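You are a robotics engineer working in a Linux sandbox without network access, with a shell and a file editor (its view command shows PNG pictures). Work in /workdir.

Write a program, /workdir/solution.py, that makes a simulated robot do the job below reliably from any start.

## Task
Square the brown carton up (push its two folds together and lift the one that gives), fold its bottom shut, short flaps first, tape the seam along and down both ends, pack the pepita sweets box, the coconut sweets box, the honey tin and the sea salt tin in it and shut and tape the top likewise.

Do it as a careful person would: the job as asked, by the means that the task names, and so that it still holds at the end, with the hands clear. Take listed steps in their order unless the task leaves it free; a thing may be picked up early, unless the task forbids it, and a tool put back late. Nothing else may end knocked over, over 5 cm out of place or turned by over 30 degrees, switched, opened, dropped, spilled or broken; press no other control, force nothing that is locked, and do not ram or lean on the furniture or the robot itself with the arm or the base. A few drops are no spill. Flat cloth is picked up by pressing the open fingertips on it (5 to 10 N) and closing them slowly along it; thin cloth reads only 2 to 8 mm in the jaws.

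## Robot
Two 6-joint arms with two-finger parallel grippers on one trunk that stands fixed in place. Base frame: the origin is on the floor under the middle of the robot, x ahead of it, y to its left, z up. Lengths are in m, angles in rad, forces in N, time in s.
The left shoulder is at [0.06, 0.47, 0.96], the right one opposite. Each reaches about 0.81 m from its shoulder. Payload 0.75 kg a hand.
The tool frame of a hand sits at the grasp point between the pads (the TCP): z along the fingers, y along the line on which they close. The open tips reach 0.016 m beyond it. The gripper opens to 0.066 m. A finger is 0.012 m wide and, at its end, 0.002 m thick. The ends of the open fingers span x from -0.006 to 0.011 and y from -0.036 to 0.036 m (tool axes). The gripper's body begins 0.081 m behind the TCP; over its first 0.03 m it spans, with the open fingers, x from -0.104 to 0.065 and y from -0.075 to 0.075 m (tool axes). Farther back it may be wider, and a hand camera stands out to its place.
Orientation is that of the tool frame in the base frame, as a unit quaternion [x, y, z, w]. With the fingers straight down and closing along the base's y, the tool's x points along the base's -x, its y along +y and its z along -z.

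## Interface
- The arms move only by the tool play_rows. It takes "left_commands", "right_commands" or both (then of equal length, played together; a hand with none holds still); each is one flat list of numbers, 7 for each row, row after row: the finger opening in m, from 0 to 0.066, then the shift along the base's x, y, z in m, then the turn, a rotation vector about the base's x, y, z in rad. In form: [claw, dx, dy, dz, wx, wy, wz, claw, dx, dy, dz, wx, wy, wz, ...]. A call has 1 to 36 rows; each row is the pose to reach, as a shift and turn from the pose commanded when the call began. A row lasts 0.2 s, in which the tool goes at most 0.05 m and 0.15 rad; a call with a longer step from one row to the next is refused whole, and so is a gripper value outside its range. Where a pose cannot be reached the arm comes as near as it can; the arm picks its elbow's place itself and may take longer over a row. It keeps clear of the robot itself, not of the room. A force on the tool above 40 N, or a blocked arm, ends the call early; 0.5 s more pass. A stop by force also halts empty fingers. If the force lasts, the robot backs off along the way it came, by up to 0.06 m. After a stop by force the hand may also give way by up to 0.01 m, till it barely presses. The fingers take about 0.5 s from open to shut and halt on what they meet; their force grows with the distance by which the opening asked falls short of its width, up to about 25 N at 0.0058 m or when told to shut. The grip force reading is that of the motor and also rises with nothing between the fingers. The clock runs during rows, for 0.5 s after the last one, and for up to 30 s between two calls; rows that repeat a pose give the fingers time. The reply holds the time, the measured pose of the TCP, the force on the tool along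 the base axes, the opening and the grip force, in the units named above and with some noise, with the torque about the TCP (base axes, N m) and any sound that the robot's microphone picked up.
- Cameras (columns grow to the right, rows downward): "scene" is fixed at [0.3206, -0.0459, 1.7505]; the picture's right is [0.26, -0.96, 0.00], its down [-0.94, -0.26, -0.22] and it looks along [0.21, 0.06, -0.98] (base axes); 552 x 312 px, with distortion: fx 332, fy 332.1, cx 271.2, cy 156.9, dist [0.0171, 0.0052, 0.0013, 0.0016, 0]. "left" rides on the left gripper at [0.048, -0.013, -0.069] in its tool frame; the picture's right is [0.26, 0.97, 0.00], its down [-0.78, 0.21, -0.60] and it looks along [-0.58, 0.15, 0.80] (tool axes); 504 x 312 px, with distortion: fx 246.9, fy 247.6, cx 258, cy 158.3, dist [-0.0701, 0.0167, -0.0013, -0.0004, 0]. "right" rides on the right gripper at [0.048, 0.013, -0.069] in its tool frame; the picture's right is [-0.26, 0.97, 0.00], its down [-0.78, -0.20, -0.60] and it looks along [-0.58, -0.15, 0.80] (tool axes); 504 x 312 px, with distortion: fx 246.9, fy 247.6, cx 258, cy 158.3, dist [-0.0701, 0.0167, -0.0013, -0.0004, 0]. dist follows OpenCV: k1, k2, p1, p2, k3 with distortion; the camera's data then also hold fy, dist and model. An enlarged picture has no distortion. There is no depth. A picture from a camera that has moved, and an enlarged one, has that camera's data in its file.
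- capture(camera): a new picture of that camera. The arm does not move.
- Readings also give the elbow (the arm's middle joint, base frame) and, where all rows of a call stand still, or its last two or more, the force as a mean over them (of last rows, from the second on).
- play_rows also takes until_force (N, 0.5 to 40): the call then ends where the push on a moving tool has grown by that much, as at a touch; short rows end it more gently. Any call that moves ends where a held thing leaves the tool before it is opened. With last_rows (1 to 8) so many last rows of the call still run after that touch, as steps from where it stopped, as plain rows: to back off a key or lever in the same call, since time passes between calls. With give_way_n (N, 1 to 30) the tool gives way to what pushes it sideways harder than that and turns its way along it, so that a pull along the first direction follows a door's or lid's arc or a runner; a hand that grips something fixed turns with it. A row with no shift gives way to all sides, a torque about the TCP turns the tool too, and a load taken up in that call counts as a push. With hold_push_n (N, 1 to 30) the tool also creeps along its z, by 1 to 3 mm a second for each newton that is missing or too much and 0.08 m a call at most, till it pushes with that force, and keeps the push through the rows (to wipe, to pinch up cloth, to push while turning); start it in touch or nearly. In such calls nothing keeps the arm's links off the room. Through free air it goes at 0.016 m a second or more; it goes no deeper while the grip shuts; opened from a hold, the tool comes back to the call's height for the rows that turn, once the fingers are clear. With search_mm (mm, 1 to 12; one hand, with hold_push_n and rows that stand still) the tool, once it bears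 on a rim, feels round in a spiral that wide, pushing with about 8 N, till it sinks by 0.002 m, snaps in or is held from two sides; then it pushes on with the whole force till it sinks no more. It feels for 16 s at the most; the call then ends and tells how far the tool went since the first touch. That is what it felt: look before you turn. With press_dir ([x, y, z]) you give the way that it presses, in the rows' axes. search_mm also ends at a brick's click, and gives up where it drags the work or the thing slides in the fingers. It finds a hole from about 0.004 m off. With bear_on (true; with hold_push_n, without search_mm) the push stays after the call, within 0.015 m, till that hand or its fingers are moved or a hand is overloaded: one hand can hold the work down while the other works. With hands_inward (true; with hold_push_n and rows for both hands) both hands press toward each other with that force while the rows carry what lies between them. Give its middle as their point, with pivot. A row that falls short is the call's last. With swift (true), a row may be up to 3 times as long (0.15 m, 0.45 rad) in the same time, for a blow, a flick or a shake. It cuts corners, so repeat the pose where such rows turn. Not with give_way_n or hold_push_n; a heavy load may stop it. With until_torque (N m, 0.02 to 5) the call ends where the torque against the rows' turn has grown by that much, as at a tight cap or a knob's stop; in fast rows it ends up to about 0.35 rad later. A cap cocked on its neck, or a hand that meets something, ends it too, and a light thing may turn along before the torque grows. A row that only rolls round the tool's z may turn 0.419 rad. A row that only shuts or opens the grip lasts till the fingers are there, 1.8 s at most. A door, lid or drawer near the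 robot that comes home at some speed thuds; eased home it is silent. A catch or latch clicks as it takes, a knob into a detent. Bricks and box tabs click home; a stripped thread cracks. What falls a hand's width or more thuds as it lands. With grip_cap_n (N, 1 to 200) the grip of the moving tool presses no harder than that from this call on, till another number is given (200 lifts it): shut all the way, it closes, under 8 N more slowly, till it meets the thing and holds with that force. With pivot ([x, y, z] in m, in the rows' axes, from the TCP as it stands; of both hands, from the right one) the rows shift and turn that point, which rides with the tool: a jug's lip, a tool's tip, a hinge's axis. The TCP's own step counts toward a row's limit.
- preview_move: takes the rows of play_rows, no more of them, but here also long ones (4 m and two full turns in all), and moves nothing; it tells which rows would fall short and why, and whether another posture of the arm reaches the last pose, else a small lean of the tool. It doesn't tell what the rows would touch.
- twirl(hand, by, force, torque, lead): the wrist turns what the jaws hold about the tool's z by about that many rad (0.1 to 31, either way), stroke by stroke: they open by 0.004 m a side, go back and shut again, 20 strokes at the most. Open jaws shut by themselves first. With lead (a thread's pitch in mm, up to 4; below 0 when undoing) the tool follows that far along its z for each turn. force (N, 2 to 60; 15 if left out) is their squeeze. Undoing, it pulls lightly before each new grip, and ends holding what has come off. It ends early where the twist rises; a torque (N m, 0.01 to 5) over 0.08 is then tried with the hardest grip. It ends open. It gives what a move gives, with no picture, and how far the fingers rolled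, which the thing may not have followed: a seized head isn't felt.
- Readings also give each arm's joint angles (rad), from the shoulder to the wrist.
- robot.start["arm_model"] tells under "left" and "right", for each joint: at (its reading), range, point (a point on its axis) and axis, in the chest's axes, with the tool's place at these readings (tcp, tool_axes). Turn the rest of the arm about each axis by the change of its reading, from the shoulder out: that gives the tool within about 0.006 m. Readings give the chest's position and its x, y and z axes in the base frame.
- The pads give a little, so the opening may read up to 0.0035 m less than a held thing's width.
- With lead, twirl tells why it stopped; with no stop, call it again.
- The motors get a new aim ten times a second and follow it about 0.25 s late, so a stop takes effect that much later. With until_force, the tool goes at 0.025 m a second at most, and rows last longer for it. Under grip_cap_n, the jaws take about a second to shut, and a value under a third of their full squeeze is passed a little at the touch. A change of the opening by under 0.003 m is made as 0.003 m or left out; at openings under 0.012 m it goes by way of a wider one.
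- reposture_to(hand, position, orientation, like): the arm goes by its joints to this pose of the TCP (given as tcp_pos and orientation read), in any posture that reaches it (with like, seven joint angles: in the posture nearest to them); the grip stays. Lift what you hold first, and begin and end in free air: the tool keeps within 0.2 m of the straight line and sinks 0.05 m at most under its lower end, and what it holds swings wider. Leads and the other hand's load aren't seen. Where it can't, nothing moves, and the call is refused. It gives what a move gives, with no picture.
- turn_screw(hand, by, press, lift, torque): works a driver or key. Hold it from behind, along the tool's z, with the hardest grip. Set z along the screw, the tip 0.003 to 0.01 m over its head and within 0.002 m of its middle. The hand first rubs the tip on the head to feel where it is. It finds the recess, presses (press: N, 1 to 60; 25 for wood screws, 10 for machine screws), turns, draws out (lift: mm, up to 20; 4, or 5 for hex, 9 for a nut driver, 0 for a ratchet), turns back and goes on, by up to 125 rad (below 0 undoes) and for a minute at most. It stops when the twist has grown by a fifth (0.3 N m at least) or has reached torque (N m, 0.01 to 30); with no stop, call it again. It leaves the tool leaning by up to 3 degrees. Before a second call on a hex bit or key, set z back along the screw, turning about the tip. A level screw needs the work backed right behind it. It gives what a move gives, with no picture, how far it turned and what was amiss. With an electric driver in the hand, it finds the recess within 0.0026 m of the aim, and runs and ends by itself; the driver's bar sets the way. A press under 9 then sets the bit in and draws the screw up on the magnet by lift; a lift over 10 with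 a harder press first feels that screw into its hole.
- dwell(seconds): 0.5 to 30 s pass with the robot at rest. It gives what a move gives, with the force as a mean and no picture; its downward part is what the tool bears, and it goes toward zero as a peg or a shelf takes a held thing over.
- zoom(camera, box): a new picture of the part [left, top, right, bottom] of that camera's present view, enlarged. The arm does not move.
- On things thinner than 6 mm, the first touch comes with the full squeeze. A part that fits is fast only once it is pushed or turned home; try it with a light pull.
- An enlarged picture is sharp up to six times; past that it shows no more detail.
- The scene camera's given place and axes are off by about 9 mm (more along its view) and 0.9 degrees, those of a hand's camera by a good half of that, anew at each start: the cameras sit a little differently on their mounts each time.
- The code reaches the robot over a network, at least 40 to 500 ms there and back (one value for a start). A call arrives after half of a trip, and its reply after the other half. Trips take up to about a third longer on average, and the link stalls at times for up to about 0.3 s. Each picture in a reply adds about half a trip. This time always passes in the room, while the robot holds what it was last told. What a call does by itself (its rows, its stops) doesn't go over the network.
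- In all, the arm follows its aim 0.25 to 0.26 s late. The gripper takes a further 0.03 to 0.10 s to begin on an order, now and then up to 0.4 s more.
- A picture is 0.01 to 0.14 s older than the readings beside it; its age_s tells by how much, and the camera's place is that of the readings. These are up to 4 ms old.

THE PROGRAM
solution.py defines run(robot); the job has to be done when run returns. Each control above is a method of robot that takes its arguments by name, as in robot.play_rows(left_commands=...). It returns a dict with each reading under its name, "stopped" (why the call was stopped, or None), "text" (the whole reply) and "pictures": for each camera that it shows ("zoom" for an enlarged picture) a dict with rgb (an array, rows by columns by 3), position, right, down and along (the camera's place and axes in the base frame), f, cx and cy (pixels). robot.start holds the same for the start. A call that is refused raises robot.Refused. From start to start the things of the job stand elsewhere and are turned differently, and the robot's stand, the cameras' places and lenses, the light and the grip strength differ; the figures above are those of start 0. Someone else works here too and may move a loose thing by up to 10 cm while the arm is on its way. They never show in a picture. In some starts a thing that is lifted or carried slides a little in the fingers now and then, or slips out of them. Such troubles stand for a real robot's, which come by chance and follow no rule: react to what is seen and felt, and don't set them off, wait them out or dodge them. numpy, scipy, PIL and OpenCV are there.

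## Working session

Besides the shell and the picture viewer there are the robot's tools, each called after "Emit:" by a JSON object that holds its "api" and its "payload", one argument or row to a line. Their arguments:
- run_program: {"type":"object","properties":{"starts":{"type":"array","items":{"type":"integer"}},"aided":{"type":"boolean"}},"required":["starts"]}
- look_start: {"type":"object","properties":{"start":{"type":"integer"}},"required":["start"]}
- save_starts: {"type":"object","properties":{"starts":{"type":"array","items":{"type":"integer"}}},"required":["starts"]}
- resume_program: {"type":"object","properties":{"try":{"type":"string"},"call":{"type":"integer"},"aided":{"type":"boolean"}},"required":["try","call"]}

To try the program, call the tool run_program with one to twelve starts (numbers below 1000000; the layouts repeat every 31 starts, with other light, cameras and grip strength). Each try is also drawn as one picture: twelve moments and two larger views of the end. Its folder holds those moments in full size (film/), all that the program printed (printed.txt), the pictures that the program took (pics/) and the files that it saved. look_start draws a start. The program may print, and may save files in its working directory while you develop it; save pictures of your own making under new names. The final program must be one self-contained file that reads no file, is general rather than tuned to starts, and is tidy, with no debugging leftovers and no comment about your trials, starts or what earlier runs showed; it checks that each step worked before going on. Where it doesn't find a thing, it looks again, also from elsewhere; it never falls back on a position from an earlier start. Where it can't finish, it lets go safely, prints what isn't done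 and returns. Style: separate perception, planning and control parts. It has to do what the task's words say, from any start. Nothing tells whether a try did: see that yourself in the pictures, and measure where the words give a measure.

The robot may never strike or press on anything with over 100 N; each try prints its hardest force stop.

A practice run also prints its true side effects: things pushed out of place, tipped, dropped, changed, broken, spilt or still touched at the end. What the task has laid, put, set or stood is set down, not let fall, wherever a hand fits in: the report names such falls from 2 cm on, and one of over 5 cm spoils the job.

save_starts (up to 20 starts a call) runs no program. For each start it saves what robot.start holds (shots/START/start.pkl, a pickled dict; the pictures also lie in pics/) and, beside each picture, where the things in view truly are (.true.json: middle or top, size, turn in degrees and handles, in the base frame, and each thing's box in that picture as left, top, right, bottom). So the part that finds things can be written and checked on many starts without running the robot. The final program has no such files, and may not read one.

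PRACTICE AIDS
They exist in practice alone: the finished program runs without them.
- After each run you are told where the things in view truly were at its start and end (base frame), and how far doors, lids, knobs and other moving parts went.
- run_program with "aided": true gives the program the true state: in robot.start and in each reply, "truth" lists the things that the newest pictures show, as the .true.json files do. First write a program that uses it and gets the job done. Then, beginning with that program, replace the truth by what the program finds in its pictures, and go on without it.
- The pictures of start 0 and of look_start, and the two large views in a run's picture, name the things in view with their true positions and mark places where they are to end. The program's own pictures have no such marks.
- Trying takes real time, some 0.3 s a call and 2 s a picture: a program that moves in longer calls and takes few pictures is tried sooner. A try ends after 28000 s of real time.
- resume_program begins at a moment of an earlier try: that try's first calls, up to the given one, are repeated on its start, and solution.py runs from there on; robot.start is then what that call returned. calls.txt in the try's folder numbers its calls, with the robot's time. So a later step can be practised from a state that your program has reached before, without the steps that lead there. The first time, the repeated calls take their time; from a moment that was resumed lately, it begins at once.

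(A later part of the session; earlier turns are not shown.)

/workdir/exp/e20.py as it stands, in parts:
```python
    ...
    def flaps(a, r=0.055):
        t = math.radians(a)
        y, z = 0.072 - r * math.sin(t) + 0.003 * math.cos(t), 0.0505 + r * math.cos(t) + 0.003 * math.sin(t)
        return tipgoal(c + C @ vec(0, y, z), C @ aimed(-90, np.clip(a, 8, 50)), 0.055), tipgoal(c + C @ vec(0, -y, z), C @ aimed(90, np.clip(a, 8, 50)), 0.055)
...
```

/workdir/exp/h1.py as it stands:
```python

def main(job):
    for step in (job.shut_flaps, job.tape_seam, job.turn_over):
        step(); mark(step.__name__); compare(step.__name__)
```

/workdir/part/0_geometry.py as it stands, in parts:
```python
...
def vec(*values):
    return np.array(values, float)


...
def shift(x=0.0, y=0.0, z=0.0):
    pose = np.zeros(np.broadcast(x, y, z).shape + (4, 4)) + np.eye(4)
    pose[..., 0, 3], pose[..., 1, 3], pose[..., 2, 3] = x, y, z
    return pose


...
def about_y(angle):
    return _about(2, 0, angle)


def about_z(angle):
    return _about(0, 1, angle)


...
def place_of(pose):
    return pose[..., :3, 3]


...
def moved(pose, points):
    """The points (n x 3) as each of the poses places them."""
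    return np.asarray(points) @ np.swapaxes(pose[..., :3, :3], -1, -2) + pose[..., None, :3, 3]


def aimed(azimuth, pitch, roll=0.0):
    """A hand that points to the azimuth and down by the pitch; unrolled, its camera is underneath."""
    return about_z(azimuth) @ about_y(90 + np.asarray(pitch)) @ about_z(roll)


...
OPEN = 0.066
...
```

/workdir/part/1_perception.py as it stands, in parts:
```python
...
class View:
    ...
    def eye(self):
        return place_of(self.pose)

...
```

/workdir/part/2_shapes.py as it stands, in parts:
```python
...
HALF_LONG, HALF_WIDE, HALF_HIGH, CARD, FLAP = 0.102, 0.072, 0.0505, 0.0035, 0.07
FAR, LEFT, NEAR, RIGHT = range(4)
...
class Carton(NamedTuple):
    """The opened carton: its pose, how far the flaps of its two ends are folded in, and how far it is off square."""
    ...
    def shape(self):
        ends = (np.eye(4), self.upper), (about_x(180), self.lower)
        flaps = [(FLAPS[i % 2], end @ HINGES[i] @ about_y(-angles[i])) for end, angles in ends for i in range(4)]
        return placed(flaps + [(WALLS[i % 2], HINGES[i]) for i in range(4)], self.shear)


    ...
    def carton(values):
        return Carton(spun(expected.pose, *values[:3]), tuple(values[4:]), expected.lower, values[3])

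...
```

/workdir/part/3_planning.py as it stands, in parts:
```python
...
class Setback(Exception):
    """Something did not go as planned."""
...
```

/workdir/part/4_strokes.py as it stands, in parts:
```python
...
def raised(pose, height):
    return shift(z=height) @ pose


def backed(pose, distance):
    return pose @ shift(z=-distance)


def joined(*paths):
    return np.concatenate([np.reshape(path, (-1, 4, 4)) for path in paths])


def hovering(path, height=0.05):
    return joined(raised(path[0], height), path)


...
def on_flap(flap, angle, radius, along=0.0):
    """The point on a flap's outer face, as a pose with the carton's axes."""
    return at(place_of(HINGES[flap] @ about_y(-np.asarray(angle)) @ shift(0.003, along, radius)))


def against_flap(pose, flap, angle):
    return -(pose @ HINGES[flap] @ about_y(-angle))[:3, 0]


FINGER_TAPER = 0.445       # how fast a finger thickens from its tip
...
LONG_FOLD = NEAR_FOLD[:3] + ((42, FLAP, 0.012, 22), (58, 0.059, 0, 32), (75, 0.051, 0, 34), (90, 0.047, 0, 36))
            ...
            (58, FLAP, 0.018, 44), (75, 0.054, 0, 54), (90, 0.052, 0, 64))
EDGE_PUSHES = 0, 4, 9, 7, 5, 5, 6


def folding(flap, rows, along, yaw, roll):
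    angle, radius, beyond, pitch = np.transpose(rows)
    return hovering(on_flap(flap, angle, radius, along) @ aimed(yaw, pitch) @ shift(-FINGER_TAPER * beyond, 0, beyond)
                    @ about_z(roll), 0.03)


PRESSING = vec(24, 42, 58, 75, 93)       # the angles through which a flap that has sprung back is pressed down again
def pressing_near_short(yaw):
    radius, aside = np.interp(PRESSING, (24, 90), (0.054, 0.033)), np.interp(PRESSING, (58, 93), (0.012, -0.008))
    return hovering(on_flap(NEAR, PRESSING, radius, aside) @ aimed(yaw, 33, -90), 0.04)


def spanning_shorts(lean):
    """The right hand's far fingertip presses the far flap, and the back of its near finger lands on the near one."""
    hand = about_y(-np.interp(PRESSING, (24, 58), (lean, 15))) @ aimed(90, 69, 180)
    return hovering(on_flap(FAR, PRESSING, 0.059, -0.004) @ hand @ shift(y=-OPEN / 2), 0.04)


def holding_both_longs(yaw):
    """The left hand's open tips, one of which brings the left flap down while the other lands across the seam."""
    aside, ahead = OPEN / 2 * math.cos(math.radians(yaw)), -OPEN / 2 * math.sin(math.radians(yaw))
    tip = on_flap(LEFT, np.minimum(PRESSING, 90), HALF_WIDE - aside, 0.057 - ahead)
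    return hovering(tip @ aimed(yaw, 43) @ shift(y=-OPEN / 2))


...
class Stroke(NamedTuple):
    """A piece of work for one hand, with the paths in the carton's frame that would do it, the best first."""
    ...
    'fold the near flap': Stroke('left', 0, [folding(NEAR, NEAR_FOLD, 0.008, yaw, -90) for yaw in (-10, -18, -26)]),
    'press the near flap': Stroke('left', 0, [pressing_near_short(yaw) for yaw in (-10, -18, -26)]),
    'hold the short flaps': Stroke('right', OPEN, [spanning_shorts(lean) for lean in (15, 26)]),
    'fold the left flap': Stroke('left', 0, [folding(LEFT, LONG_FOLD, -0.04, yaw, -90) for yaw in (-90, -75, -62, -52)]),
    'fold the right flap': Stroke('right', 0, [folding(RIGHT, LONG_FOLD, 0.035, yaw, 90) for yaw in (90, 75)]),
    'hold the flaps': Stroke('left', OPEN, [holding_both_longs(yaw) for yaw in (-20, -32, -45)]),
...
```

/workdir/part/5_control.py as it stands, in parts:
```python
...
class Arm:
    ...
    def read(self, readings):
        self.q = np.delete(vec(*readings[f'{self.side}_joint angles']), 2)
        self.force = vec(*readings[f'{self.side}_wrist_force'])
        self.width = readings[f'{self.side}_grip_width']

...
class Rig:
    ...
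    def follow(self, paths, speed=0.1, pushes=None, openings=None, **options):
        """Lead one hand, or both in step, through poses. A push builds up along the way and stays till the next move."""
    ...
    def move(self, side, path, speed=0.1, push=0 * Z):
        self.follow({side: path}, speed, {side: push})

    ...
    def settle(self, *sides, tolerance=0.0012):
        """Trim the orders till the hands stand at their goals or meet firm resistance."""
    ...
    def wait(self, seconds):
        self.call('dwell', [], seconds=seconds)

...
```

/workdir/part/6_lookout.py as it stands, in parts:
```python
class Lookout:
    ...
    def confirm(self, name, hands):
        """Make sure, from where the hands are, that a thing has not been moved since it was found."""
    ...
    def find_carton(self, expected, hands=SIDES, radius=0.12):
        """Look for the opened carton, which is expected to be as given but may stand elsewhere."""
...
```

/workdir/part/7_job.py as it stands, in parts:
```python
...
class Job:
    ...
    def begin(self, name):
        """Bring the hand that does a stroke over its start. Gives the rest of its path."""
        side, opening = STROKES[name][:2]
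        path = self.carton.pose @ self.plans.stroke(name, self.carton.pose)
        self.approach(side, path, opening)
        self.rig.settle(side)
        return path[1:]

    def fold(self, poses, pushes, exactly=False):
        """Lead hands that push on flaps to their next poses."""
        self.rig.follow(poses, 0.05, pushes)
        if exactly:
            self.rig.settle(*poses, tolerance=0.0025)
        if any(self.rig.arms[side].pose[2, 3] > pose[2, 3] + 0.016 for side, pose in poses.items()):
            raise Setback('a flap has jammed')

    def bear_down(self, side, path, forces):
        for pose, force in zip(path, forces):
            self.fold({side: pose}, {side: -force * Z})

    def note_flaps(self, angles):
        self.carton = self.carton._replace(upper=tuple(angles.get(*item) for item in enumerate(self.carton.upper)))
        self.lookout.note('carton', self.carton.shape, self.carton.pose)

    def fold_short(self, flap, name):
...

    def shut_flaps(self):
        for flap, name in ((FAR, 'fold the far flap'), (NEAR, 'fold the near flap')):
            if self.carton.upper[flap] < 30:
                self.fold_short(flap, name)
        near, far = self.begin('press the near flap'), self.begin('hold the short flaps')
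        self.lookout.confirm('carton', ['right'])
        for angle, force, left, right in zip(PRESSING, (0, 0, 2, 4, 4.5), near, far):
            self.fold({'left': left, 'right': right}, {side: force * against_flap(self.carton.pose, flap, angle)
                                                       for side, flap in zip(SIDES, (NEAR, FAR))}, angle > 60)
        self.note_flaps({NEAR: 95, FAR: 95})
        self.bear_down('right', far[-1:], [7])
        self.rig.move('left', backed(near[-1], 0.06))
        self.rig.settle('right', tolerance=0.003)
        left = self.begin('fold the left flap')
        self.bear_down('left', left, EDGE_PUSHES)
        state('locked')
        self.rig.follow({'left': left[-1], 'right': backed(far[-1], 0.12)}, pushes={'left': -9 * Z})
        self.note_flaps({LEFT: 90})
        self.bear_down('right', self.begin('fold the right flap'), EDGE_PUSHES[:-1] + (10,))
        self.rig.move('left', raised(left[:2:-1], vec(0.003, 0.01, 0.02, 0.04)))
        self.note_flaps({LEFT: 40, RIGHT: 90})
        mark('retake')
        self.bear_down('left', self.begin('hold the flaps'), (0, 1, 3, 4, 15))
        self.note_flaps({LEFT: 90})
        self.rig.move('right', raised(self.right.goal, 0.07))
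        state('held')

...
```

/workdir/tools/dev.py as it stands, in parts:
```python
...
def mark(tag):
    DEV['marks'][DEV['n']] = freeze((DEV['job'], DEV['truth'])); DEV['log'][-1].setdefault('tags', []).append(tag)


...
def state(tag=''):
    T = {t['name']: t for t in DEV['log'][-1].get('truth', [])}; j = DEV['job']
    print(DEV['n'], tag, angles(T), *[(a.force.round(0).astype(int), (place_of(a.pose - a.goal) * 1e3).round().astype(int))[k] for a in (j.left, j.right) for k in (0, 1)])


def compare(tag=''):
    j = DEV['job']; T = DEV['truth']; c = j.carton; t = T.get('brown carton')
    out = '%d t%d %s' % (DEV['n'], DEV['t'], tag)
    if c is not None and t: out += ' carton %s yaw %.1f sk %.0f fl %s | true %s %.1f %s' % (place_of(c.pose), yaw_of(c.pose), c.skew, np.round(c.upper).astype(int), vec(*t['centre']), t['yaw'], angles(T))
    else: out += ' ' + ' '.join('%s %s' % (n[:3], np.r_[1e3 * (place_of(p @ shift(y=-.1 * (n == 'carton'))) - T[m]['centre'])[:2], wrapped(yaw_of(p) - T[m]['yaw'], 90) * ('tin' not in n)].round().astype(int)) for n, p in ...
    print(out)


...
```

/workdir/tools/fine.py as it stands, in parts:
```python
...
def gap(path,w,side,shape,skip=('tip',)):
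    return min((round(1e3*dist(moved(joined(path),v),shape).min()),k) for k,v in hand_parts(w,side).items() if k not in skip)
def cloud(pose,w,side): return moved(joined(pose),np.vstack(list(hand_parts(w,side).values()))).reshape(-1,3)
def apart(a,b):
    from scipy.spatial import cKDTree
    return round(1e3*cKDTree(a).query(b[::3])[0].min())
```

Emit:
{"api": "resume_program", "payload": {
  "try": "050_start2",
  "call": 161,
  "aided": true
}}

```text
start 2: the program ran to its end; ended at 356 s after 77 calls; force stops 0; side effects: pc carton left bottom is still touched; pc carton back bottom is still touched; pc carton right bottom is still touched; pc carton front bottom is still touched; picture: runs/055_start2/film.png
truly, at the start (base frame, m): brown carton middle [0.492, -0.148, 0.732], turned -74.0 degrees; pepita sweets box middle [0.483, 0.167, 0.753], turned 88.0 degrees; brown carton inside top [0.449, -0.16, 0.803], turned -74.0 degrees; coconut sweets box middle [0.575, 0.276, 0.758], turned 96.0 degrees; honey tin middle [0.579, 0.171, 0.759], turned 92.0 degrees; sea salt tin middle [0.479, 0.272, 0.759], turned 92.0 degrees; brown carton left bottom flap middle [0.404, -0.142, 0.738], turned to 0.0 degrees (shut 90.0, open 0.0); parts board middle [0.529, 0.219, 0.734], turned 92.0 degrees; brown carton front bottom flap middle [0.409, -0.172, 0.732], turned to 0.0 degrees (shut 90.0, open 0.0); brown carton left wall middle [0.483, -0.119, 0.738], turned to 2.0 degrees (shut 90.0, open 0.0); brown carton back bottom flap middle [0.449, -0.306, 0.741], turned to 0.0 degrees (shut 90.0, open 0.0); brown carton left top flap middle [0.563, -0.096, 0.738], turned to 0.0 degrees (shut 90.0, open 0.0); brown carton back wall middle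 [0.531, -0.282, 0.741], turned to 178.0 degrees (shut 90.0, open 0.0); brown carton front top flap middle [0.575, -0.124, 0.732], turned to 0.0 degrees (shut 90.0, open 0.0); brown carton back top flap middle [0.614, -0.258, 0.741], turned to 0.0 degrees (shut 90.0, open 0.0)
truly, at the end (base frame, m): brown carton middle [0.475, -0.031, 0.851], turned 175.0 degrees; pepita sweets box middle [0.483, 0.167, 0.753], turned 88.0 degrees; brown carton inside top [0.47, -0.102, 0.896], turned 175.0 degrees; coconut sweets box middle [0.575, 0.276, 0.758], turned 96.0 degrees; honey tin middle [0.579, 0.171, 0.759], turned 92.0 degrees; sea salt tin middle [0.479, 0.272, 0.759], turned 92.0 degrees; brown carton left bottom flap middle [0.535, -0.108, 0.902], turned to 84.3 degrees (shut 90.0, open 0.0); brown carton front bottom flap middle [0.474, -0.043, 0.936], turned to 20.2 degrees (shut 90.0, open 0.0); brown carton back bottom flap middle [0.463, -0.175, 0.938], turned to -2.3 degrees (shut 90.0, open 0.0); brown carton right bottom flap middle [0.403, -0.097, 0.903], turned to 82.1 degrees (shut 90.0, open 0.0); brown carton back wall middle [0.463, -0.174, 0.851], turned to 90.4 degrees (shut 90.0, open 0.0); brown carton left wall middle [0.571, -0.111, 0.851], turned to 89.6 degrees (shut 90.0, open 0.0); brown carton right wall middle [0.368, -0.094, 0.851], turned to 89.6 degrees (shut 90.0, open 0.0); brown carton back top flap middle [0.463, -0.171, 0.765], turned to 3.9 degrees (shut 90.0, open 0.0); brown carton left top flap middle [0.571, -0.111, 0.769], turned to 0.0 degrees (shut 90.0, open 0.0); brown carton front top flap middle [0.476, -0.029, 0.765], turned to -3.3 degrees (shut 90.0, open 0.0)
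truly, parts that move: brown carton left bottom flap turns from 90 (shut) to 0 (open) degrees: 0 at the start, -0.2 to 91.4 on the way, 84.3 at the end; brown carton front bottom flap turns from 90 (shut) to 0 (open) degrees: 0 at the start, -1.5 to 24.2 on the way, 20.2 at the end; brown carton left wall turns from 90 (shut) to 0 (open) degrees: 2 at the start, 2 to 89.6 on the way, 89.6 at the end; brown carton back bottom flap turns from 90 (shut) to 0 (open) degrees: 0 at the start, -2.3 to 0 on the way, -2.3 at the end; brown carton left top flap turns from 90 (shut) to 0 (open) degrees: 0 at the start, 0 to 0 on the way, 0 at the end; brown carton back wall turns from 90 (shut) to 0 (open) degrees: 178 at the start, 90.4 to 178 on the way, 90.4 at the end; brown carton front top flap turns from 90 (shut) to 0 (open) degrees: 0 at the start, -3.8 to 3 on the way, -3.3 at the end; brown carton back top flap turns from 90 (shut) to 0 (open) degrees: 0 at the start, -0.7 to 4.4 on the way, 3.9 at the end
183 t288 creased carton [ 0.477 -0.096  0.85 ] yaw -1.1 sk 2 fl [46 -2  3  1] | true [ 0.481 -0.031  0.851] 178.0 KTF=1 FBF=-2 LBF=45 LW=88 RBF=1
205 t315 creased carton [ 0.477 -0.091  0.85 ] yaw -1.1 sk 3 fl [46 -2 47  1] | true [ 0.481 -0.026  0.851] 178.0 FBF=-2 FTF=1 LBF=45 LW=87 RBF=47
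238 SETBACK a flap has jammed shut_flaps:1720>bear_down:1689>fold:1685

calls 238 t 356.1
```

```bash
cd /workdir; tools/trace.py 55 206 238
```

```text
206 [0 0 0 0] LB45 LW87 RB47 L f[-1 1 -1] e[-2 0 -2] R f[-1 -1 0] e[1 0 -1]
207 [0 0 0 0] LB45 LW87 RB47 L f[-2 2 -1] e[-3 -2 0]
208 [0 0 0 0] LB45 LW87 RB47 L f[-2 4 0] e[-4 -3 2]
209 [0 0 0 0] LB45 LW87 RB47 L f[1 -1 1] e[3 1 2]
210 [0 0 0 0] LB45 LW87 RB47 L f[0 -2 1] e[3 2 -3]
211 [0 0 0 0] LB45 LW87 RB47 L f[0 -2 0] e[-4 -2 -4]
212 [0 0 0 0] LB45 LW87 RB47 R f[-3 -2 -1] e[0 -2 0]
213 [0 0 0 0] LB45 LW87 RB47 R f[-4 -3 -1] e[0 0 1]
216 [0 0 0 0] LB45 LW87 RB47 L f[0 0 1] e[-5 -2 2] R f[1 1 2] e[1 0 2]
217 [0 0 0 0] LB45 LW87 RB47 L f[-1 4 -1] e[0 1 2] R f[3 2 0] e[-1 1 -2]
218 [-1 0 0 0] LB60 LW87 RB58 L f[-1 1 2] e[2 1 3] R f[4 2 0] e[0 1 -1]
219 [-3 1 0 -1] LB74 LW87 RB76 L f[1 -4 3] e[0 -2 2] R f[5 4 3] e[1 1 2]
220 [-3 1 0 -1] LB74 LW87 RB76
221 [-5 -1 0 -2] LB76 LW87 RB76 R f[1 0 4] e[-2 -1 0]
222 [-5 0 0 -2] LB81 LW87 RB83 L f[2 -4 4] e[-1 -3 6] R f[1 1 18] e[3 2 13]
223 [-5 0 0 -2] LB80 LW87 RB83
224 [-5 0 0 -2] LB80 LW87 RB100 L f[0 -2 8] e[-2 -1 -4]
225 [-5 0 0 -2] LB80 LW87 RB100
226 [-5 0 0 -2] LB80 LW87 RB100 R f[3 0 21] e[4 2 15]
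227 [-8 1 0 -2] LB80 LW88 RB80 L f[1 -4 -1] e[0 1 -7]
228 [-8 1 0 -2] LB80 LW88 RB80 L f[0 -1 1] e[6 4 1] R f[2 -1 18] e[3 1 13]
229 [-8 0 0 -2] LB80 LW88 RB80 L f[0 1 2] e[3 2 4]
230 [-8 0 0 -2] LB80 LW88 RB80 L f[0 0 0] e[0 1 2]
231 [-8 0 0 -2] LB80 LW88 RB80 L f[-2 1 0] e[-2 -1 -3]
232 [-8 0 0 -2] LB80 LW88 RB80 L f[-1 1 0] e[0 0 -4]
233 [-8 0 0 -2] LB80 LW88 RB80 L f[0 -1 0] e[1 0 -2]
234 [-8 0 0 -2] LB80 LW88 RB80 L f[0 0 1] e[0 0 6]
235 [-8 0 0 -2] LB80 LW88 RB80 L f[-1 1 5] e[0 0 3]
236 [-10 -4 0 -3] KT3 FB19 FT-3 LB81 LW90 RB81 L f[-5 6 9] e[1 1 7] R f[0 -1 17] e[5 -2 12]
237 [-10 -5 0 -3] KT4 FB24 FT-4 LB84 LW90 RB82 L f[-2 4 9] e[3 1 15] R f[1 0 15] e[6 -3 10]
238 [-10 -5 0 -3] KT4 FB20 FT-3 LB84 LW90 RB82 L f[1 -1 14] e[6 -3 33]
```

View /workdir/runs/055_start2/film.png

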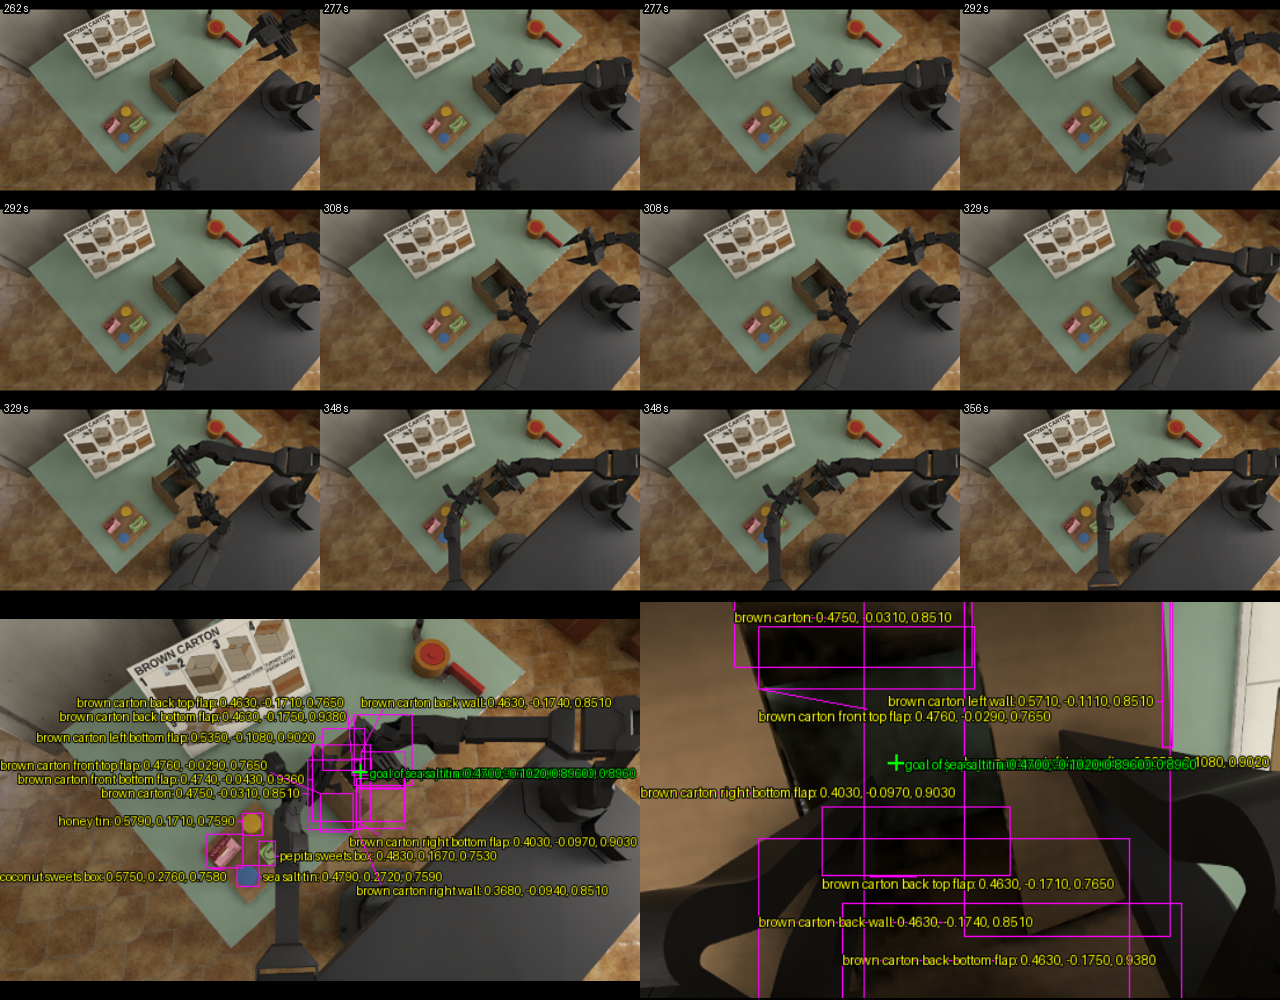

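```bash
cd /workdir; python3 - <<'E'
import re
p='part/4_strokes.py'; s=open(p).read()
a=s.index('def spanning_shorts'); b=s.index('def holding_both_longs')
s=s[:a]+'''def spanning_shorts(lean):
    """The right hand's far fingertip presses the far flap, and the back of its near finger lands on the near one.

    At the end the hand tilts against the right flap, which takes its camera out of the left flap's way.
    """
    angles, pitches = np.r_[PRESSING, PRESSING[-1]], np.r_[[85] * len(PRESSING), 66]
    hand = about_y(-np.interp(angles, (24, 58), (lean, 16))) @ aimed(90, pitches, 180)
    return hovering(on_flap(FAR, angles, 0.059, -0.017) @ hand @ shift(y=-OPEN / 2), 0.04)


'''+s[b:]
s=s.replace('for lean in (15, 26)])','for lean in (16, 26)])')
s=s.replace("EDGE_PUSHES = 0, 4, 9, 7, 5, 5, 6\n","""EDGE_PUSHES = 0, 4, 9, 7, 5, 5, 6
# The last flap may lean outward, and the other hand holds the carton by then, so the tips push on its face.
LAST_FOLD = tuple((angle, 0.05, 0, pitch) for angle, pitch in ((-50, 8), (-20, 8), (5, 12), (30, 24), (55, 38), (75, 48), (90, 54)))
""")
s=s.replace("""def folding(flap, rows, along, yaw, roll):
    angle, radius, beyond, pitch = np.transpose(rows)
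    return hovering(on_flap(flap, angle, radius, along) @ aimed(yaw, pitch) @ shift(-FINGER_TAPER * beyond, 0, beyond)
                    @ about_z(roll), 0.03)
""","""def folding(flap, rows, along, yaw, roll):
    angle, radius, beyond, pitch = np.transpose(rows)
    path = on_flap(flap, angle, radius, along) @ aimed(yaw, pitch) @ shift(-FINGER_TAPER * beyond, 0, beyond) @ about_z(roll)
    return hovering(path, 0.03) if beyond[0] else joined(backed(path[0], 0.02), path)
""")
s=s.replace("folding(RIGHT, LONG_FOLD, 0.035, yaw, 90)","folding(RIGHT, LAST_FOLD, 0.035, yaw, 90)")
open(p,'w').write(s)
p='part/7_job.py'; s=open(p).read()
s=s.replace("""        self.bear_down('right', self.begin('fold the right flap'), EDGE_PUSHES[:-1] + (10,))
""","""        mark('left down')
        right = self.begin('fold the right flap')
        for (angle, *_), pose in zip(LAST_FOLD, right):
            self.fold({'right': pose}, {'right': np.interp(angle, (-20, 5, 75, 90), (0, 3, 5, 10)) * against_flap(self.carton.pose, RIGHT, angle)})
""")
s=s.replace("self.note_flaps({LEFT: 90})\n        mark('left down')","self.note_flaps({LEFT: 90, RIGHT: -20})\n        mark('left down')")
open(p,'w').write(s)
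E
cat > /tmp/a.py <<'E'
exec(open('/workdir/tools/fine.py').read())
R=spanning_shorts(16)
print([apart(cloud(pressing_near_short(yaw)[-1],0,'left'),cloud(R[-1],OPEN,'right')) for yaw in (-10,-18,-26)])
for yaw in (-90,-75,-62,-52):
    L=folding(LEFT, LONG_FOLD, -0.04, yaw, -90)
    print(yaw,[apart(cloud(l,0,'left'),cloud(R[-1],OPEN,'right')) for l in L])
for a in (0,20,30,40,50,60,70,80,90):
    sh=Carton(np.eye(4),(93,a,93,-a)).shape
    print(a,gap(R[-1],OPEN,'right',sh[1:2],()),gap(R[-1],OPEN,'right',sh[3:4]))
E
python3 /tmp/a.py
tools/mk; tools/dry 2 3 18 2>&1 | grep -o 'SETBACK.*\|calls.*' | cut -c1-200
```

```text
[30, 32, 33]
-90 [62, 51, 49, 25, 22, 35, 37, 38]
-75 [64, 53, 51, 28, 21, 30, 36, 37]
-62 [67, 56, 54, 30, 19, 26, 26, 27]
-52 [68, 58, 57, 30, 18, 21, 17, 17]
0 (60, 'stick') (-2, 'finger')
20 (36, 'stick') (-2, 'rail')
30 (26, 'stick') (-2, 'rail')
40 (20, 'stick') (3, 'rail')
50 (22, 'stick') (8, 'rail')
60 (27, 'finger') (12, 'finger')
70 (21, 'finger') (12, 'finger')
80 (16, 'tip') (12, 'finger')
90 (14, 'tip') (12, 'finger')
calls 314 t 586
calls 302 t 553
calls 302 t 563
```

```bash
cd /workdir; sed -i 's/len(PRESSING), 66\]/len(PRESSING), 69]/' part/4_strokes.py; tools/mk exp/h1.py 50/2:161 50/3:162 50/18:161 && echo ok
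```

```text
ok
```

Emit:
{"api": "resume_program", "payload": {
  "try": "050_start2",
  "call": 161,
  "aided": true
}}

```text
start 2: the program ran to its end; ended at 357 s after 78 calls; force stops 0; side effects: pc carton back bottom is still touched; pc carton right bottom is still touched; pc carton front bottom is still touched; picture: runs/056_start2/film.png
truly, at the start (base frame, m): brown carton middle [0.492, -0.148, 0.732], turned -74.0 degrees; pepita sweets box middle [0.483, 0.167, 0.753], turned 88.0 degrees; brown carton inside top [0.449, -0.16, 0.803], turned -74.0 degrees; coconut sweets box middle [0.575, 0.276, 0.758], turned 96.0 degrees; honey tin middle [0.579, 0.171, 0.759], turned 92.0 degrees; sea salt tin middle [0.479, 0.272, 0.759], turned 92.0 degrees; brown carton left bottom flap middle [0.404, -0.142, 0.738], turned to 0.0 degrees (shut 90.0, open 0.0); parts board middle [0.529, 0.219, 0.734], turned 92.0 degrees; brown carton front bottom flap middle [0.409, -0.172, 0.732], turned to 0.0 degrees (shut 90.0, open 0.0); brown carton left wall middle [0.483, -0.119, 0.738], turned to 2.0 degrees (shut 90.0, open 0.0); brown carton back bottom flap middle [0.449, -0.306, 0.741], turned to 0.0 degrees (shut 90.0, open 0.0); brown carton left top flap middle [0.563, -0.096, 0.738], turned to 0.0 degrees (shut 90.0, open 0.0); brown carton back wall middle [0.531, -0.282, 0.741], turned to 178.0 degrees (shut 90.0, open 0.0); brown carton front top flap middle [0.575, -0.124, 0.732], turned to 0.0 degrees (shut 90.0, open 0.0); brown carton back top flap middle [0.614, -0.258, 0.741], turned to 0.0 degrees (shut 90.0, open 0.0)
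truly, at the end (base frame, m): brown carton middle [0.476, -0.038, 0.851], turned 176.0 degrees; pepita sweets box middle [0.483, 0.167, 0.753], turned 88.0 degrees; brown carton inside top [0.47, -0.109, 0.896], turned 176.0 degrees; coconut sweets box middle [0.575, 0.276, 0.758], turned 96.0 degrees; honey tin middle [0.579, 0.171, 0.759], turned 92.0 degrees; sea salt tin middle [0.479, 0.272, 0.759], turned 92.0 degrees; brown carton left bottom flap middle [0.535, -0.114, 0.901], turned to 85.0 degrees (shut 90.0, open 0.0); brown carton front bottom flap middle [0.475, -0.051, 0.935], turned to 21.3 degrees (shut 90.0, open 0.0); brown carton back bottom flap middle [0.461, -0.184, 0.937], turned to -4.9 degrees (shut 90.0, open 0.0); brown carton right bottom flap middle [0.403, -0.105, 0.899], turned to 89.0 degrees (shut 90.0, open 0.0); brown carton back wall middle [0.462, -0.181, 0.851], turned to 91.4 degrees (shut 90.0, open 0.0); brown carton left wall middle [0.57, -0.117, 0.851], turned to 88.6 degrees (shut 90.0, open 0.0); brown carton right wall middle [0.367, -0.101, 0.851], turned to 88.6 degrees (shut 90.0, open 0.0); brown carton back top flap middle [0.462, -0.175, 0.765], turned to 8.7 degrees (shut 90.0, open 0.0); brown carton front top flap middle [0.476, -0.036, 0.765], turned to -1.6 degrees (shut 90.0, open 0.0); brown carton left top flap middle [0.57, -0.117, 0.769], turned to 0.0 degrees (shut 90.0, open 0.0)
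truly, parts that move: brown carton left bottom flap turns from 90 (shut) to 0 (open) degrees: 0 at the start, -0.2 to 95.4 on the way, 85 at the end; brown carton front bottom flap turns from 90 (shut) to 0 (open) degrees: 0 at the start, -1.5 to 24.6 on the way, 21.3 at the end; brown carton left wall turns from 90 (shut) to 0 (open) degrees: 2 at the start, 2 to 88.6 on the way, 88.6 at the end; brown carton back bottom flap turns from 90 (shut) to 0 (open) degrees: 0 at the start, -11.6 to 0 on the way, -4.9 at the end; brown carton left top flap turns from 90 (shut) to 0 (open) degrees: 0 at the start, 0 to 0 on the way, 0 at the end; brown carton back wall turns from 90 (shut) to 0 (open) degrees: 178 at the start, 91.4 to 178 on the way, 91.4 at the end; brown carton front top flap turns from 90 (shut) to 0 (open) degrees: 0 at the start, -2.4 to 3.4 on the way, -1.6 at the end; brown carton back top flap turns from 90 (shut) to 0 (open) degrees: 0 at the start, -0.1 to 9.6 on the way, 8.7 at the end
183 t288 creased carton [ 0.477 -0.096  0.85 ] yaw -1.0 sk 2 fl [46 -2  3  1] | true [ 0.481 -0.031  0.851] 178.0 KTF=2 FBF=-2 LBF=46 LW=88 RBF=1
205 t315 creased carton [ 0.477 -0.092  0.85 ] yaw -1.5 sk 4 fl [46 -2 47  0] | true [ 0.483 -0.027  0.851] 177.0 FBF=-2 FTF=1 LBF=46 LW=86 RBF=46
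239 SETBACK a flap has jammed shut_flaps:1726>bear_down:1695>fold:1691

calls 239 t 357.4
```

```bash
cd /workdir; tools/trace.py 56 218 239; echo; tools/trace.py 54 224 250 | tail -22
```

```text
218 [0 0 0 0] LB46 LW86 RB46 L f[-1 0 1] e[-2 -1 2] R f[4 2 0] e[0 1 1]
219 [0 0 0 0] LB46 LW86 RB46 L f[-2 3 1] e[2 1 1] R f[4 3 0] e[0 1 -2]
220 [0 0 0 0] LB60 LW86 RB59 L f[0 1 2] e[3 1 1] R f[4 3 2] e[1 1 -2]
221 [-2 2 0 -1] LB74 LW87 RB76 L f[1 -6 2] e[3 0 1] R f[4 3 3] e[1 1 0]
222 [-2 2 0 -1] LB75 LW87 RB77
223 [-2 2 0 -1] LB90 LW87 RB91 L f[2 -4 3] e[-2 -3 2] R f[1 1 5] e[3 1 3]
224 [-3 0 0 -1] LB94 LW87 RB94 L f[1 -5 3] e[-3 -2 0] R f[3 2 4] e[1 -2 -1]
225 [-3 0 0 -1] LB95 LW87 RB94
226 [-5 -1 0 -1] LB95 LW87 RB94 L f[-1 2 2] e[0 2 0] R f[1 -1 4] e[0 -3 -1]
227 [-5 0 1 -1] KB-12 LB85 LW87 RB93 R f[0 2 10] e[-3 6 10]
228 [-5 0 1 -1] KB-12 LB85 LW88 RB90 L f[1 -2 -2] e[0 1 -4]
229 [-5 -1 1 -1] KB-11 LB85 LW88 RB90 L f[0 0 0] e[4 5 3]
230 [-5 -1 1 -1] KB-11 LB85 LW88 RB90 L f[-1 0 0] e[3 3 3]
231 [-5 -1 2 -1] KB-11 LB85 LW88 RB90 L f[0 0 1] e[3 1 0]
232 [-5 -1 2 -1] KB-11 LB85 LW88 RB90 L f[1 -2 -1] e[-1 0 -2]
233 [-5 -1 2 -1] KB-11 LB85 LW88 RB90
234 [-5 -1 2 -1] KB-11 LB85 LW88 RB90 L f[1 1 -1] e[-1 -1 0]
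235 [-5 -1 2 -1] KB-11 LB85 LW88 RB90 L f[0 0 0] e[0 -1 7]
236 [-6 -2 1 -1] KB-11 LB85 LW88 RB90 L f[1 -2 2] e[-1 0 2]
237 [-7 -11 0 -1] KB-5 KT8 FB15 LB85 LW88 RB89 L f[-5 4 9] e[-1 1 7] R f[0 -1 8] e[-2 3 10]
238 [-8 -12 0 -1] KB-4 KT10 FB25 LB86 LW89 RB89 L f[-4 4 10] e[-1 -2 13]
239 [-8 -11 0 -1] KB-5 KT9 FB21 LB85 LW89 RB89 L f[0 -2 15] e[2 -6 32]

224 [0 0 0 0] LB73 LW87 RB73 L f[1 -5 3] e[1 -1 2] R f[5 1 4] e[3 0 2]
225 [-1 -1 0 0] LB73 LW87 RB74
226 [-2 -1 0 -1] LB74 LW87 RB74 R f[3 0 2] e[1 -2 1]
227 [-2 -1 0 -1] LB74 LW87 RB74
228 [-3 -1 0 -1] LB93 LW87 RB93 L f[2 -5 2] e[-2 -1 1] R f[2 1 4] e[2 -2 1]
229 [-4 -2 0 -1] LB97 LW87 RB96 L f[1 -1 0] e[-3 -1 0] R f[1 0 4] e[1 -4 -2]
230 [-5 -2 0 -1] LB98 LW87 RB96 L f[0 -4 0] e[-2 -3 -3]
231 [-5 -1 0 -1] LB97 LW87 RB95
232 [-5 1 0 -1] LB96 LW87 RB94 R f[0 -1 4] e[0 0 -1]
233 [-5 2 0 -1] LB95 LW87 RB93 L f[-1 2 -1] e[2 1 1]
234 [-5 2 0 -1] LB95 LW87 RB93 L f[-2 2 -1] e[1 2 2]
235 [-5 2 0 -1] LB94 LW87 RB93 L f[2 0 0] e[1 4 4]
236 [-5 2 0 -1] LB94 LW87 RB93 L f[-3 2 0] e[-3 -1 -1]
237 [-5 2 0 -1] LB94 LW87 RB93 L f[-2 2 0] e[0 -2 3]
238 [-5 2 0 -1] LB94 LW87 RB93 L f[0 -1 0] e[0 0 0] R f[-1 -2 2] e[0 1 1]
239 [-5 2 0 -1] LB94 LW87 RB93 L f[0 0 2] e[1 0 1]
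240 [-5 2 0 -1] LB94 LW87 RB92 L f[-1 0 5] e[0 0 5]
241 [-5 2 0 -1] FB23 LB93 LW87 RB92 L f[-4 3 9] e[1 0 7]
242 [-5 2 0 -1] FB32 LB93 LW87 RB92 L f[-3 2 8] e[1 -1 9]
243 [-6 5 0 -1] FB31 FT4 LB93 LW87 RB92 L f[1 -1 12] e[5 -5 27] R f[2 1 2] e[0 4 2]
```

```bash
cd /workdir
cp -r part /tmp/part_span; python3 - <<'E'
p='part/4_strokes.py'; s=open(p).read()
a=s.index('# The last flap may lean'); b=s.index('def holding_both_longs')
s=s[:a]+'''FAR_HOLD = ((28, FLAP, 0.018, 38), (46, FLAP, 0.018, 40), (60, FLAP, 0.018, 46), (76, 0.052, 0, 58), (95, 0.05, 0, 72))


def folding(flap, rows, along, yaw, roll):
    angle, radius, beyond, pitch = np.transpose(rows)
    return hovering(on_flap(flap, angle, radius, along) @ aimed(yaw, pitch) @ shift(-FINGER_TAPER * beyond, 0, beyond)
                    @ about_z(roll), 0.03)


ASTRIDE = 0.055            # the opening of a hand that stands astride a wall or a flap


def holding_far_short(yaw):
    """The right hand stands astride the right flap, and its inner finger brings the far flap down."""
    return folding(FAR, FAR_HOLD, -0.028, yaw, 0) @ shift(y=-ASTRIDE / 2)


def nipping(lean, side):
    """The right hand comes down astride the near wall, where it can nip the near flap against that wall.

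    It leans toward the robot, and a little to one side so that its camera clears the long flaps.
    """
    hand = about_y(-lean) @ aimed(90, 90 + 8 * side, 90 + 90 * side)
    inner_tips = shift(vec(0.022, 0.04, 0.047, 0.046, 0.043, 0.034) - HALF_LONG, -0.022 * side,
                       vec(0.06, 0.045, 0.028, 0.003, -0.022, -0.022) + HALF_HIGH - CARD)
    return hovering(inner_tips @ hand @ shift(y=-side * ASTRIDE / 2), 0.03)


PRESSING = vec(24, 42, 58, 75, 90)       # the angles through which a flap that has sprung back is pressed down again


'''+s[b:]
s=s.replace("np.minimum(PRESSING, 90)","PRESSING")
a=s.index("    'press the near flap'"); b=s.index("    'fold the left flap'")
s=s[:a]+'''    'nip the near flap': Stroke('right', ASTRIDE, [nipping(lean, side) for lean in (4, 12) for side in (1, -1)]),
    'hold the far flap': Stroke('right', ASTRIDE, [holding_far_short(0)]),
'''+s[b:]
s=s.replace("folding(RIGHT, LAST_FOLD,","folding(RIGHT, LONG_FOLD,").replace("folding(LEFT, LONG_FOLD, -0.04,","folding(LEFT, LONG_FOLD, -0.03,")
open(p,'w').write(s)
E
cat > /tmp/a.py <<'E'
exec(open('/workdir/tools/fine.py').read())
sh=Carton(np.eye(4),(46,0,93,0)).shape
for lean in (4,12):
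  for side in (1,-1):
    P=nipping(lean,side); print(lean,side,[gap(p,ASTRIDE,'right',[sh[0],sh[1],sh[3]],()) for p in P[3:]], moved(P[-2],[(0,ASTRIDE/2,0),(0,-ASTRIDE/2,0)]).round(3).tolist(), place_of(P[-1]))
R=holding_far_short(0)
print([gap(p,ASTRIDE,'right',[sh[1],sh[2],sh[3],sh[11]],()) for p in R], moved(R[-1],[(0,ASTRIDE/2,0),(0,-ASTRIDE/2,0)]))
for yaw in (-90,-75,-62,-52):
    L=folding(LEFT, LONG_FOLD, -0.03, yaw, -90)
    print(yaw,[apart(cloud(l,0,'left'),cloud(R[-1],ASTRIDE,'right')) for l in L])
print([gap(R[-1],ASTRIDE,'right',Carton(np.eye(4),(93,a,93,0)).shape[1:2],()) for a in range(0,91,15)])
E
python3 /tmp/a.py
```

```text
4 1 [(27, 'stick'), (21, 'stick'), (19, 'stick'), (19, 'stick')] [[-0.059, -0.022, 0.025], [-0.114, -0.022, 0.021]] [-0.0954 -0.022   0.0231]
4 -1 [(27, 'stick'), (21, 'stick'), (19, 'stick'), (19, 'stick')] [[-0.114, 0.022, 0.021], [-0.059, 0.022, 0.025]] [-0.0954  0.022   0.0231]
12 1 [(25, 'stick'), (21, 'stick'), (19, 'stick'), (19, 'stick')] [[-0.059, -0.022, 0.025], [-0.113, -0.022, 0.014]] [-0.0949 -0.022   0.0193]
12 -1 [(25, 'stick'), (21, 'stick'), (20, 'stick'), (21, 'rail')] [[-0.113, 0.022, 0.014], [-0.059, 0.022, 0.025]] [-0.0949  0.022   0.0193]
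[(14, 'tip'), (9, 'tip'), (9, 'tip'), (9, 'tip'), (9, 'tip'), (6, 'rail')] [[ 0.0519 -0.028   0.0456]
 [ 0.0519 -0.083   0.0456]]
-90 [36, 35, 35, 12, 13, 27, 34, 32]
-75 [36, 34, 34, 12, 12, 26, 33, 31]
-62 [36, 35, 35, 12, 10, 24, 31, 28]
-52 [37, 36, 37, 12, 8, 23, 29, 26]
[(51, 'rail'), (34, 'rail'), (23, 'rail'), (23, 'finger'), (15, 'finger'), (16, 'finger'), (22, 'finger')]
```

```bash
cd /workdir; python3 - <<'E'
p='part/4_strokes.py'; s=open(p).read()
s=s.replace("folding(LEFT, LONG_FOLD, -0.03,","folding(LEFT, LONG_FOLD, 0.015,")
open(p,'w').write(s)
p='part/7_job.py'; s=open(p).read()
a=s.index('    def shut_flaps'); b=s.index("        self.rig.move('left', raised(left[:2:-1]")
s=s[:a]+'''    def nip_near_flap(self, deeper):
        """Bend the near flap so far into the carton that it springs back no farther than to shut."""
        path = raised(self.begin('nip the near flap'), -deeper)
        self.lookout.confirm('carton', ['right'])
        self.rig.move('right', path[:3], 0.06)
        self.bear_down('right', path[3:5], (4, 4))
        self.rig.settle('right', tolerance=0.002)
        for pose, opening in zip(path[4:], (0.034, 0.017)):
            self.rig.follow({'right': [pose] * 3}, pushes={'right': -2 * Z}, openings={'right': opening}, grip_cap_n=200)
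        self.rig.wait(6)
        state('nipped %.4f' % self.right.width)
        self.rig.follow({'right': [path[4]] * 3}, openings={'right': ASTRIDE})
        self.rig.move('right', raised(path[4], 0.1))
        self.note_flaps({NEAR: 90})
        self.carton = self.lookout.find_carton(self.carton, radius=0.05)
        compare('nipped'); mark('nipped')

    def shut_flaps(self):
        for flap, name in ((FAR, 'fold the far flap'), (NEAR, 'fold the near flap')):
            if self.carton.upper[flap] < 30:
                self.fold_short(flap, name)
        for deeper in (0, 0.004, 0.008, 0.012):
            if self.carton.upper[NEAR] < 88:
                self.nip_near_flap(deeper)
        if self.carton.upper[NEAR] < 86:
            raise Setback('the near flap does not stay down')
        far = self.begin('hold the far flap')
        self.lookout.confirm('carton', ['right'])
        self.bear_down('right', far, (0, 0, 1, 3, 4.5))
        self.rig.settle('right', tolerance=0.002)
        self.note_flaps({FAR: 95})
        left = self.begin('fold the left flap')
        self.bear_down('left', left, EDGE_PUSHES)
        state('locked')
        self.rig.follow({'left': left[-1], 'right': backed(far[-1], 0.11)}, pushes={'left': -9 * Z})
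        self.note_flaps({FAR: 90, LEFT: 90})
        mark('left down')
        self.bear_down('right', self.begin('fold the right flap'), EDGE_PUSHES[:-1] + (10,))
'''+s[b:]
open(p,'w').write(s)
E
tools/mk; (for g in "2 3 18 0 1" "4 5 6 7 8" "9 10 11 12 13" "14 15 16 17 19"; do tools/dry $g 2>&1 | grep -o '^-- [0-9]*\|SETBACK.*\|calls.*\|.*Error.*' | cut -c1-160 | tr '\n' ' ' & done; wait); nproc
```

```text
-- 9 calls 323 t 603 -- 10 calls 311 t 581 -- 11 calls 311 t 588 -- 12 calls 312 t 581 -- 13 calls 312 t 600 -- 4 calls 311 t 590 -- 5 calls 311 t 581 -- 6 calls 311 t 577 -- 7 calls 311 t 580 -- 8 calls 311 t 585 -- 2 calls 319 t 593 -- 3 calls 307 t 562 -- 18 calls 307 t 581 -- 0 calls 311 t 581 -- 1 calls 311 t 580 -- 14 calls 316 t 590 -- 15 calls 312 t 590 -- 16 calls 311 t 580 -- 17 calls 323 t 606 -- 19 calls 319 t 606 2
```

```bash
cd /workdir; tools/mk && echo ok
```

```text
ok
```

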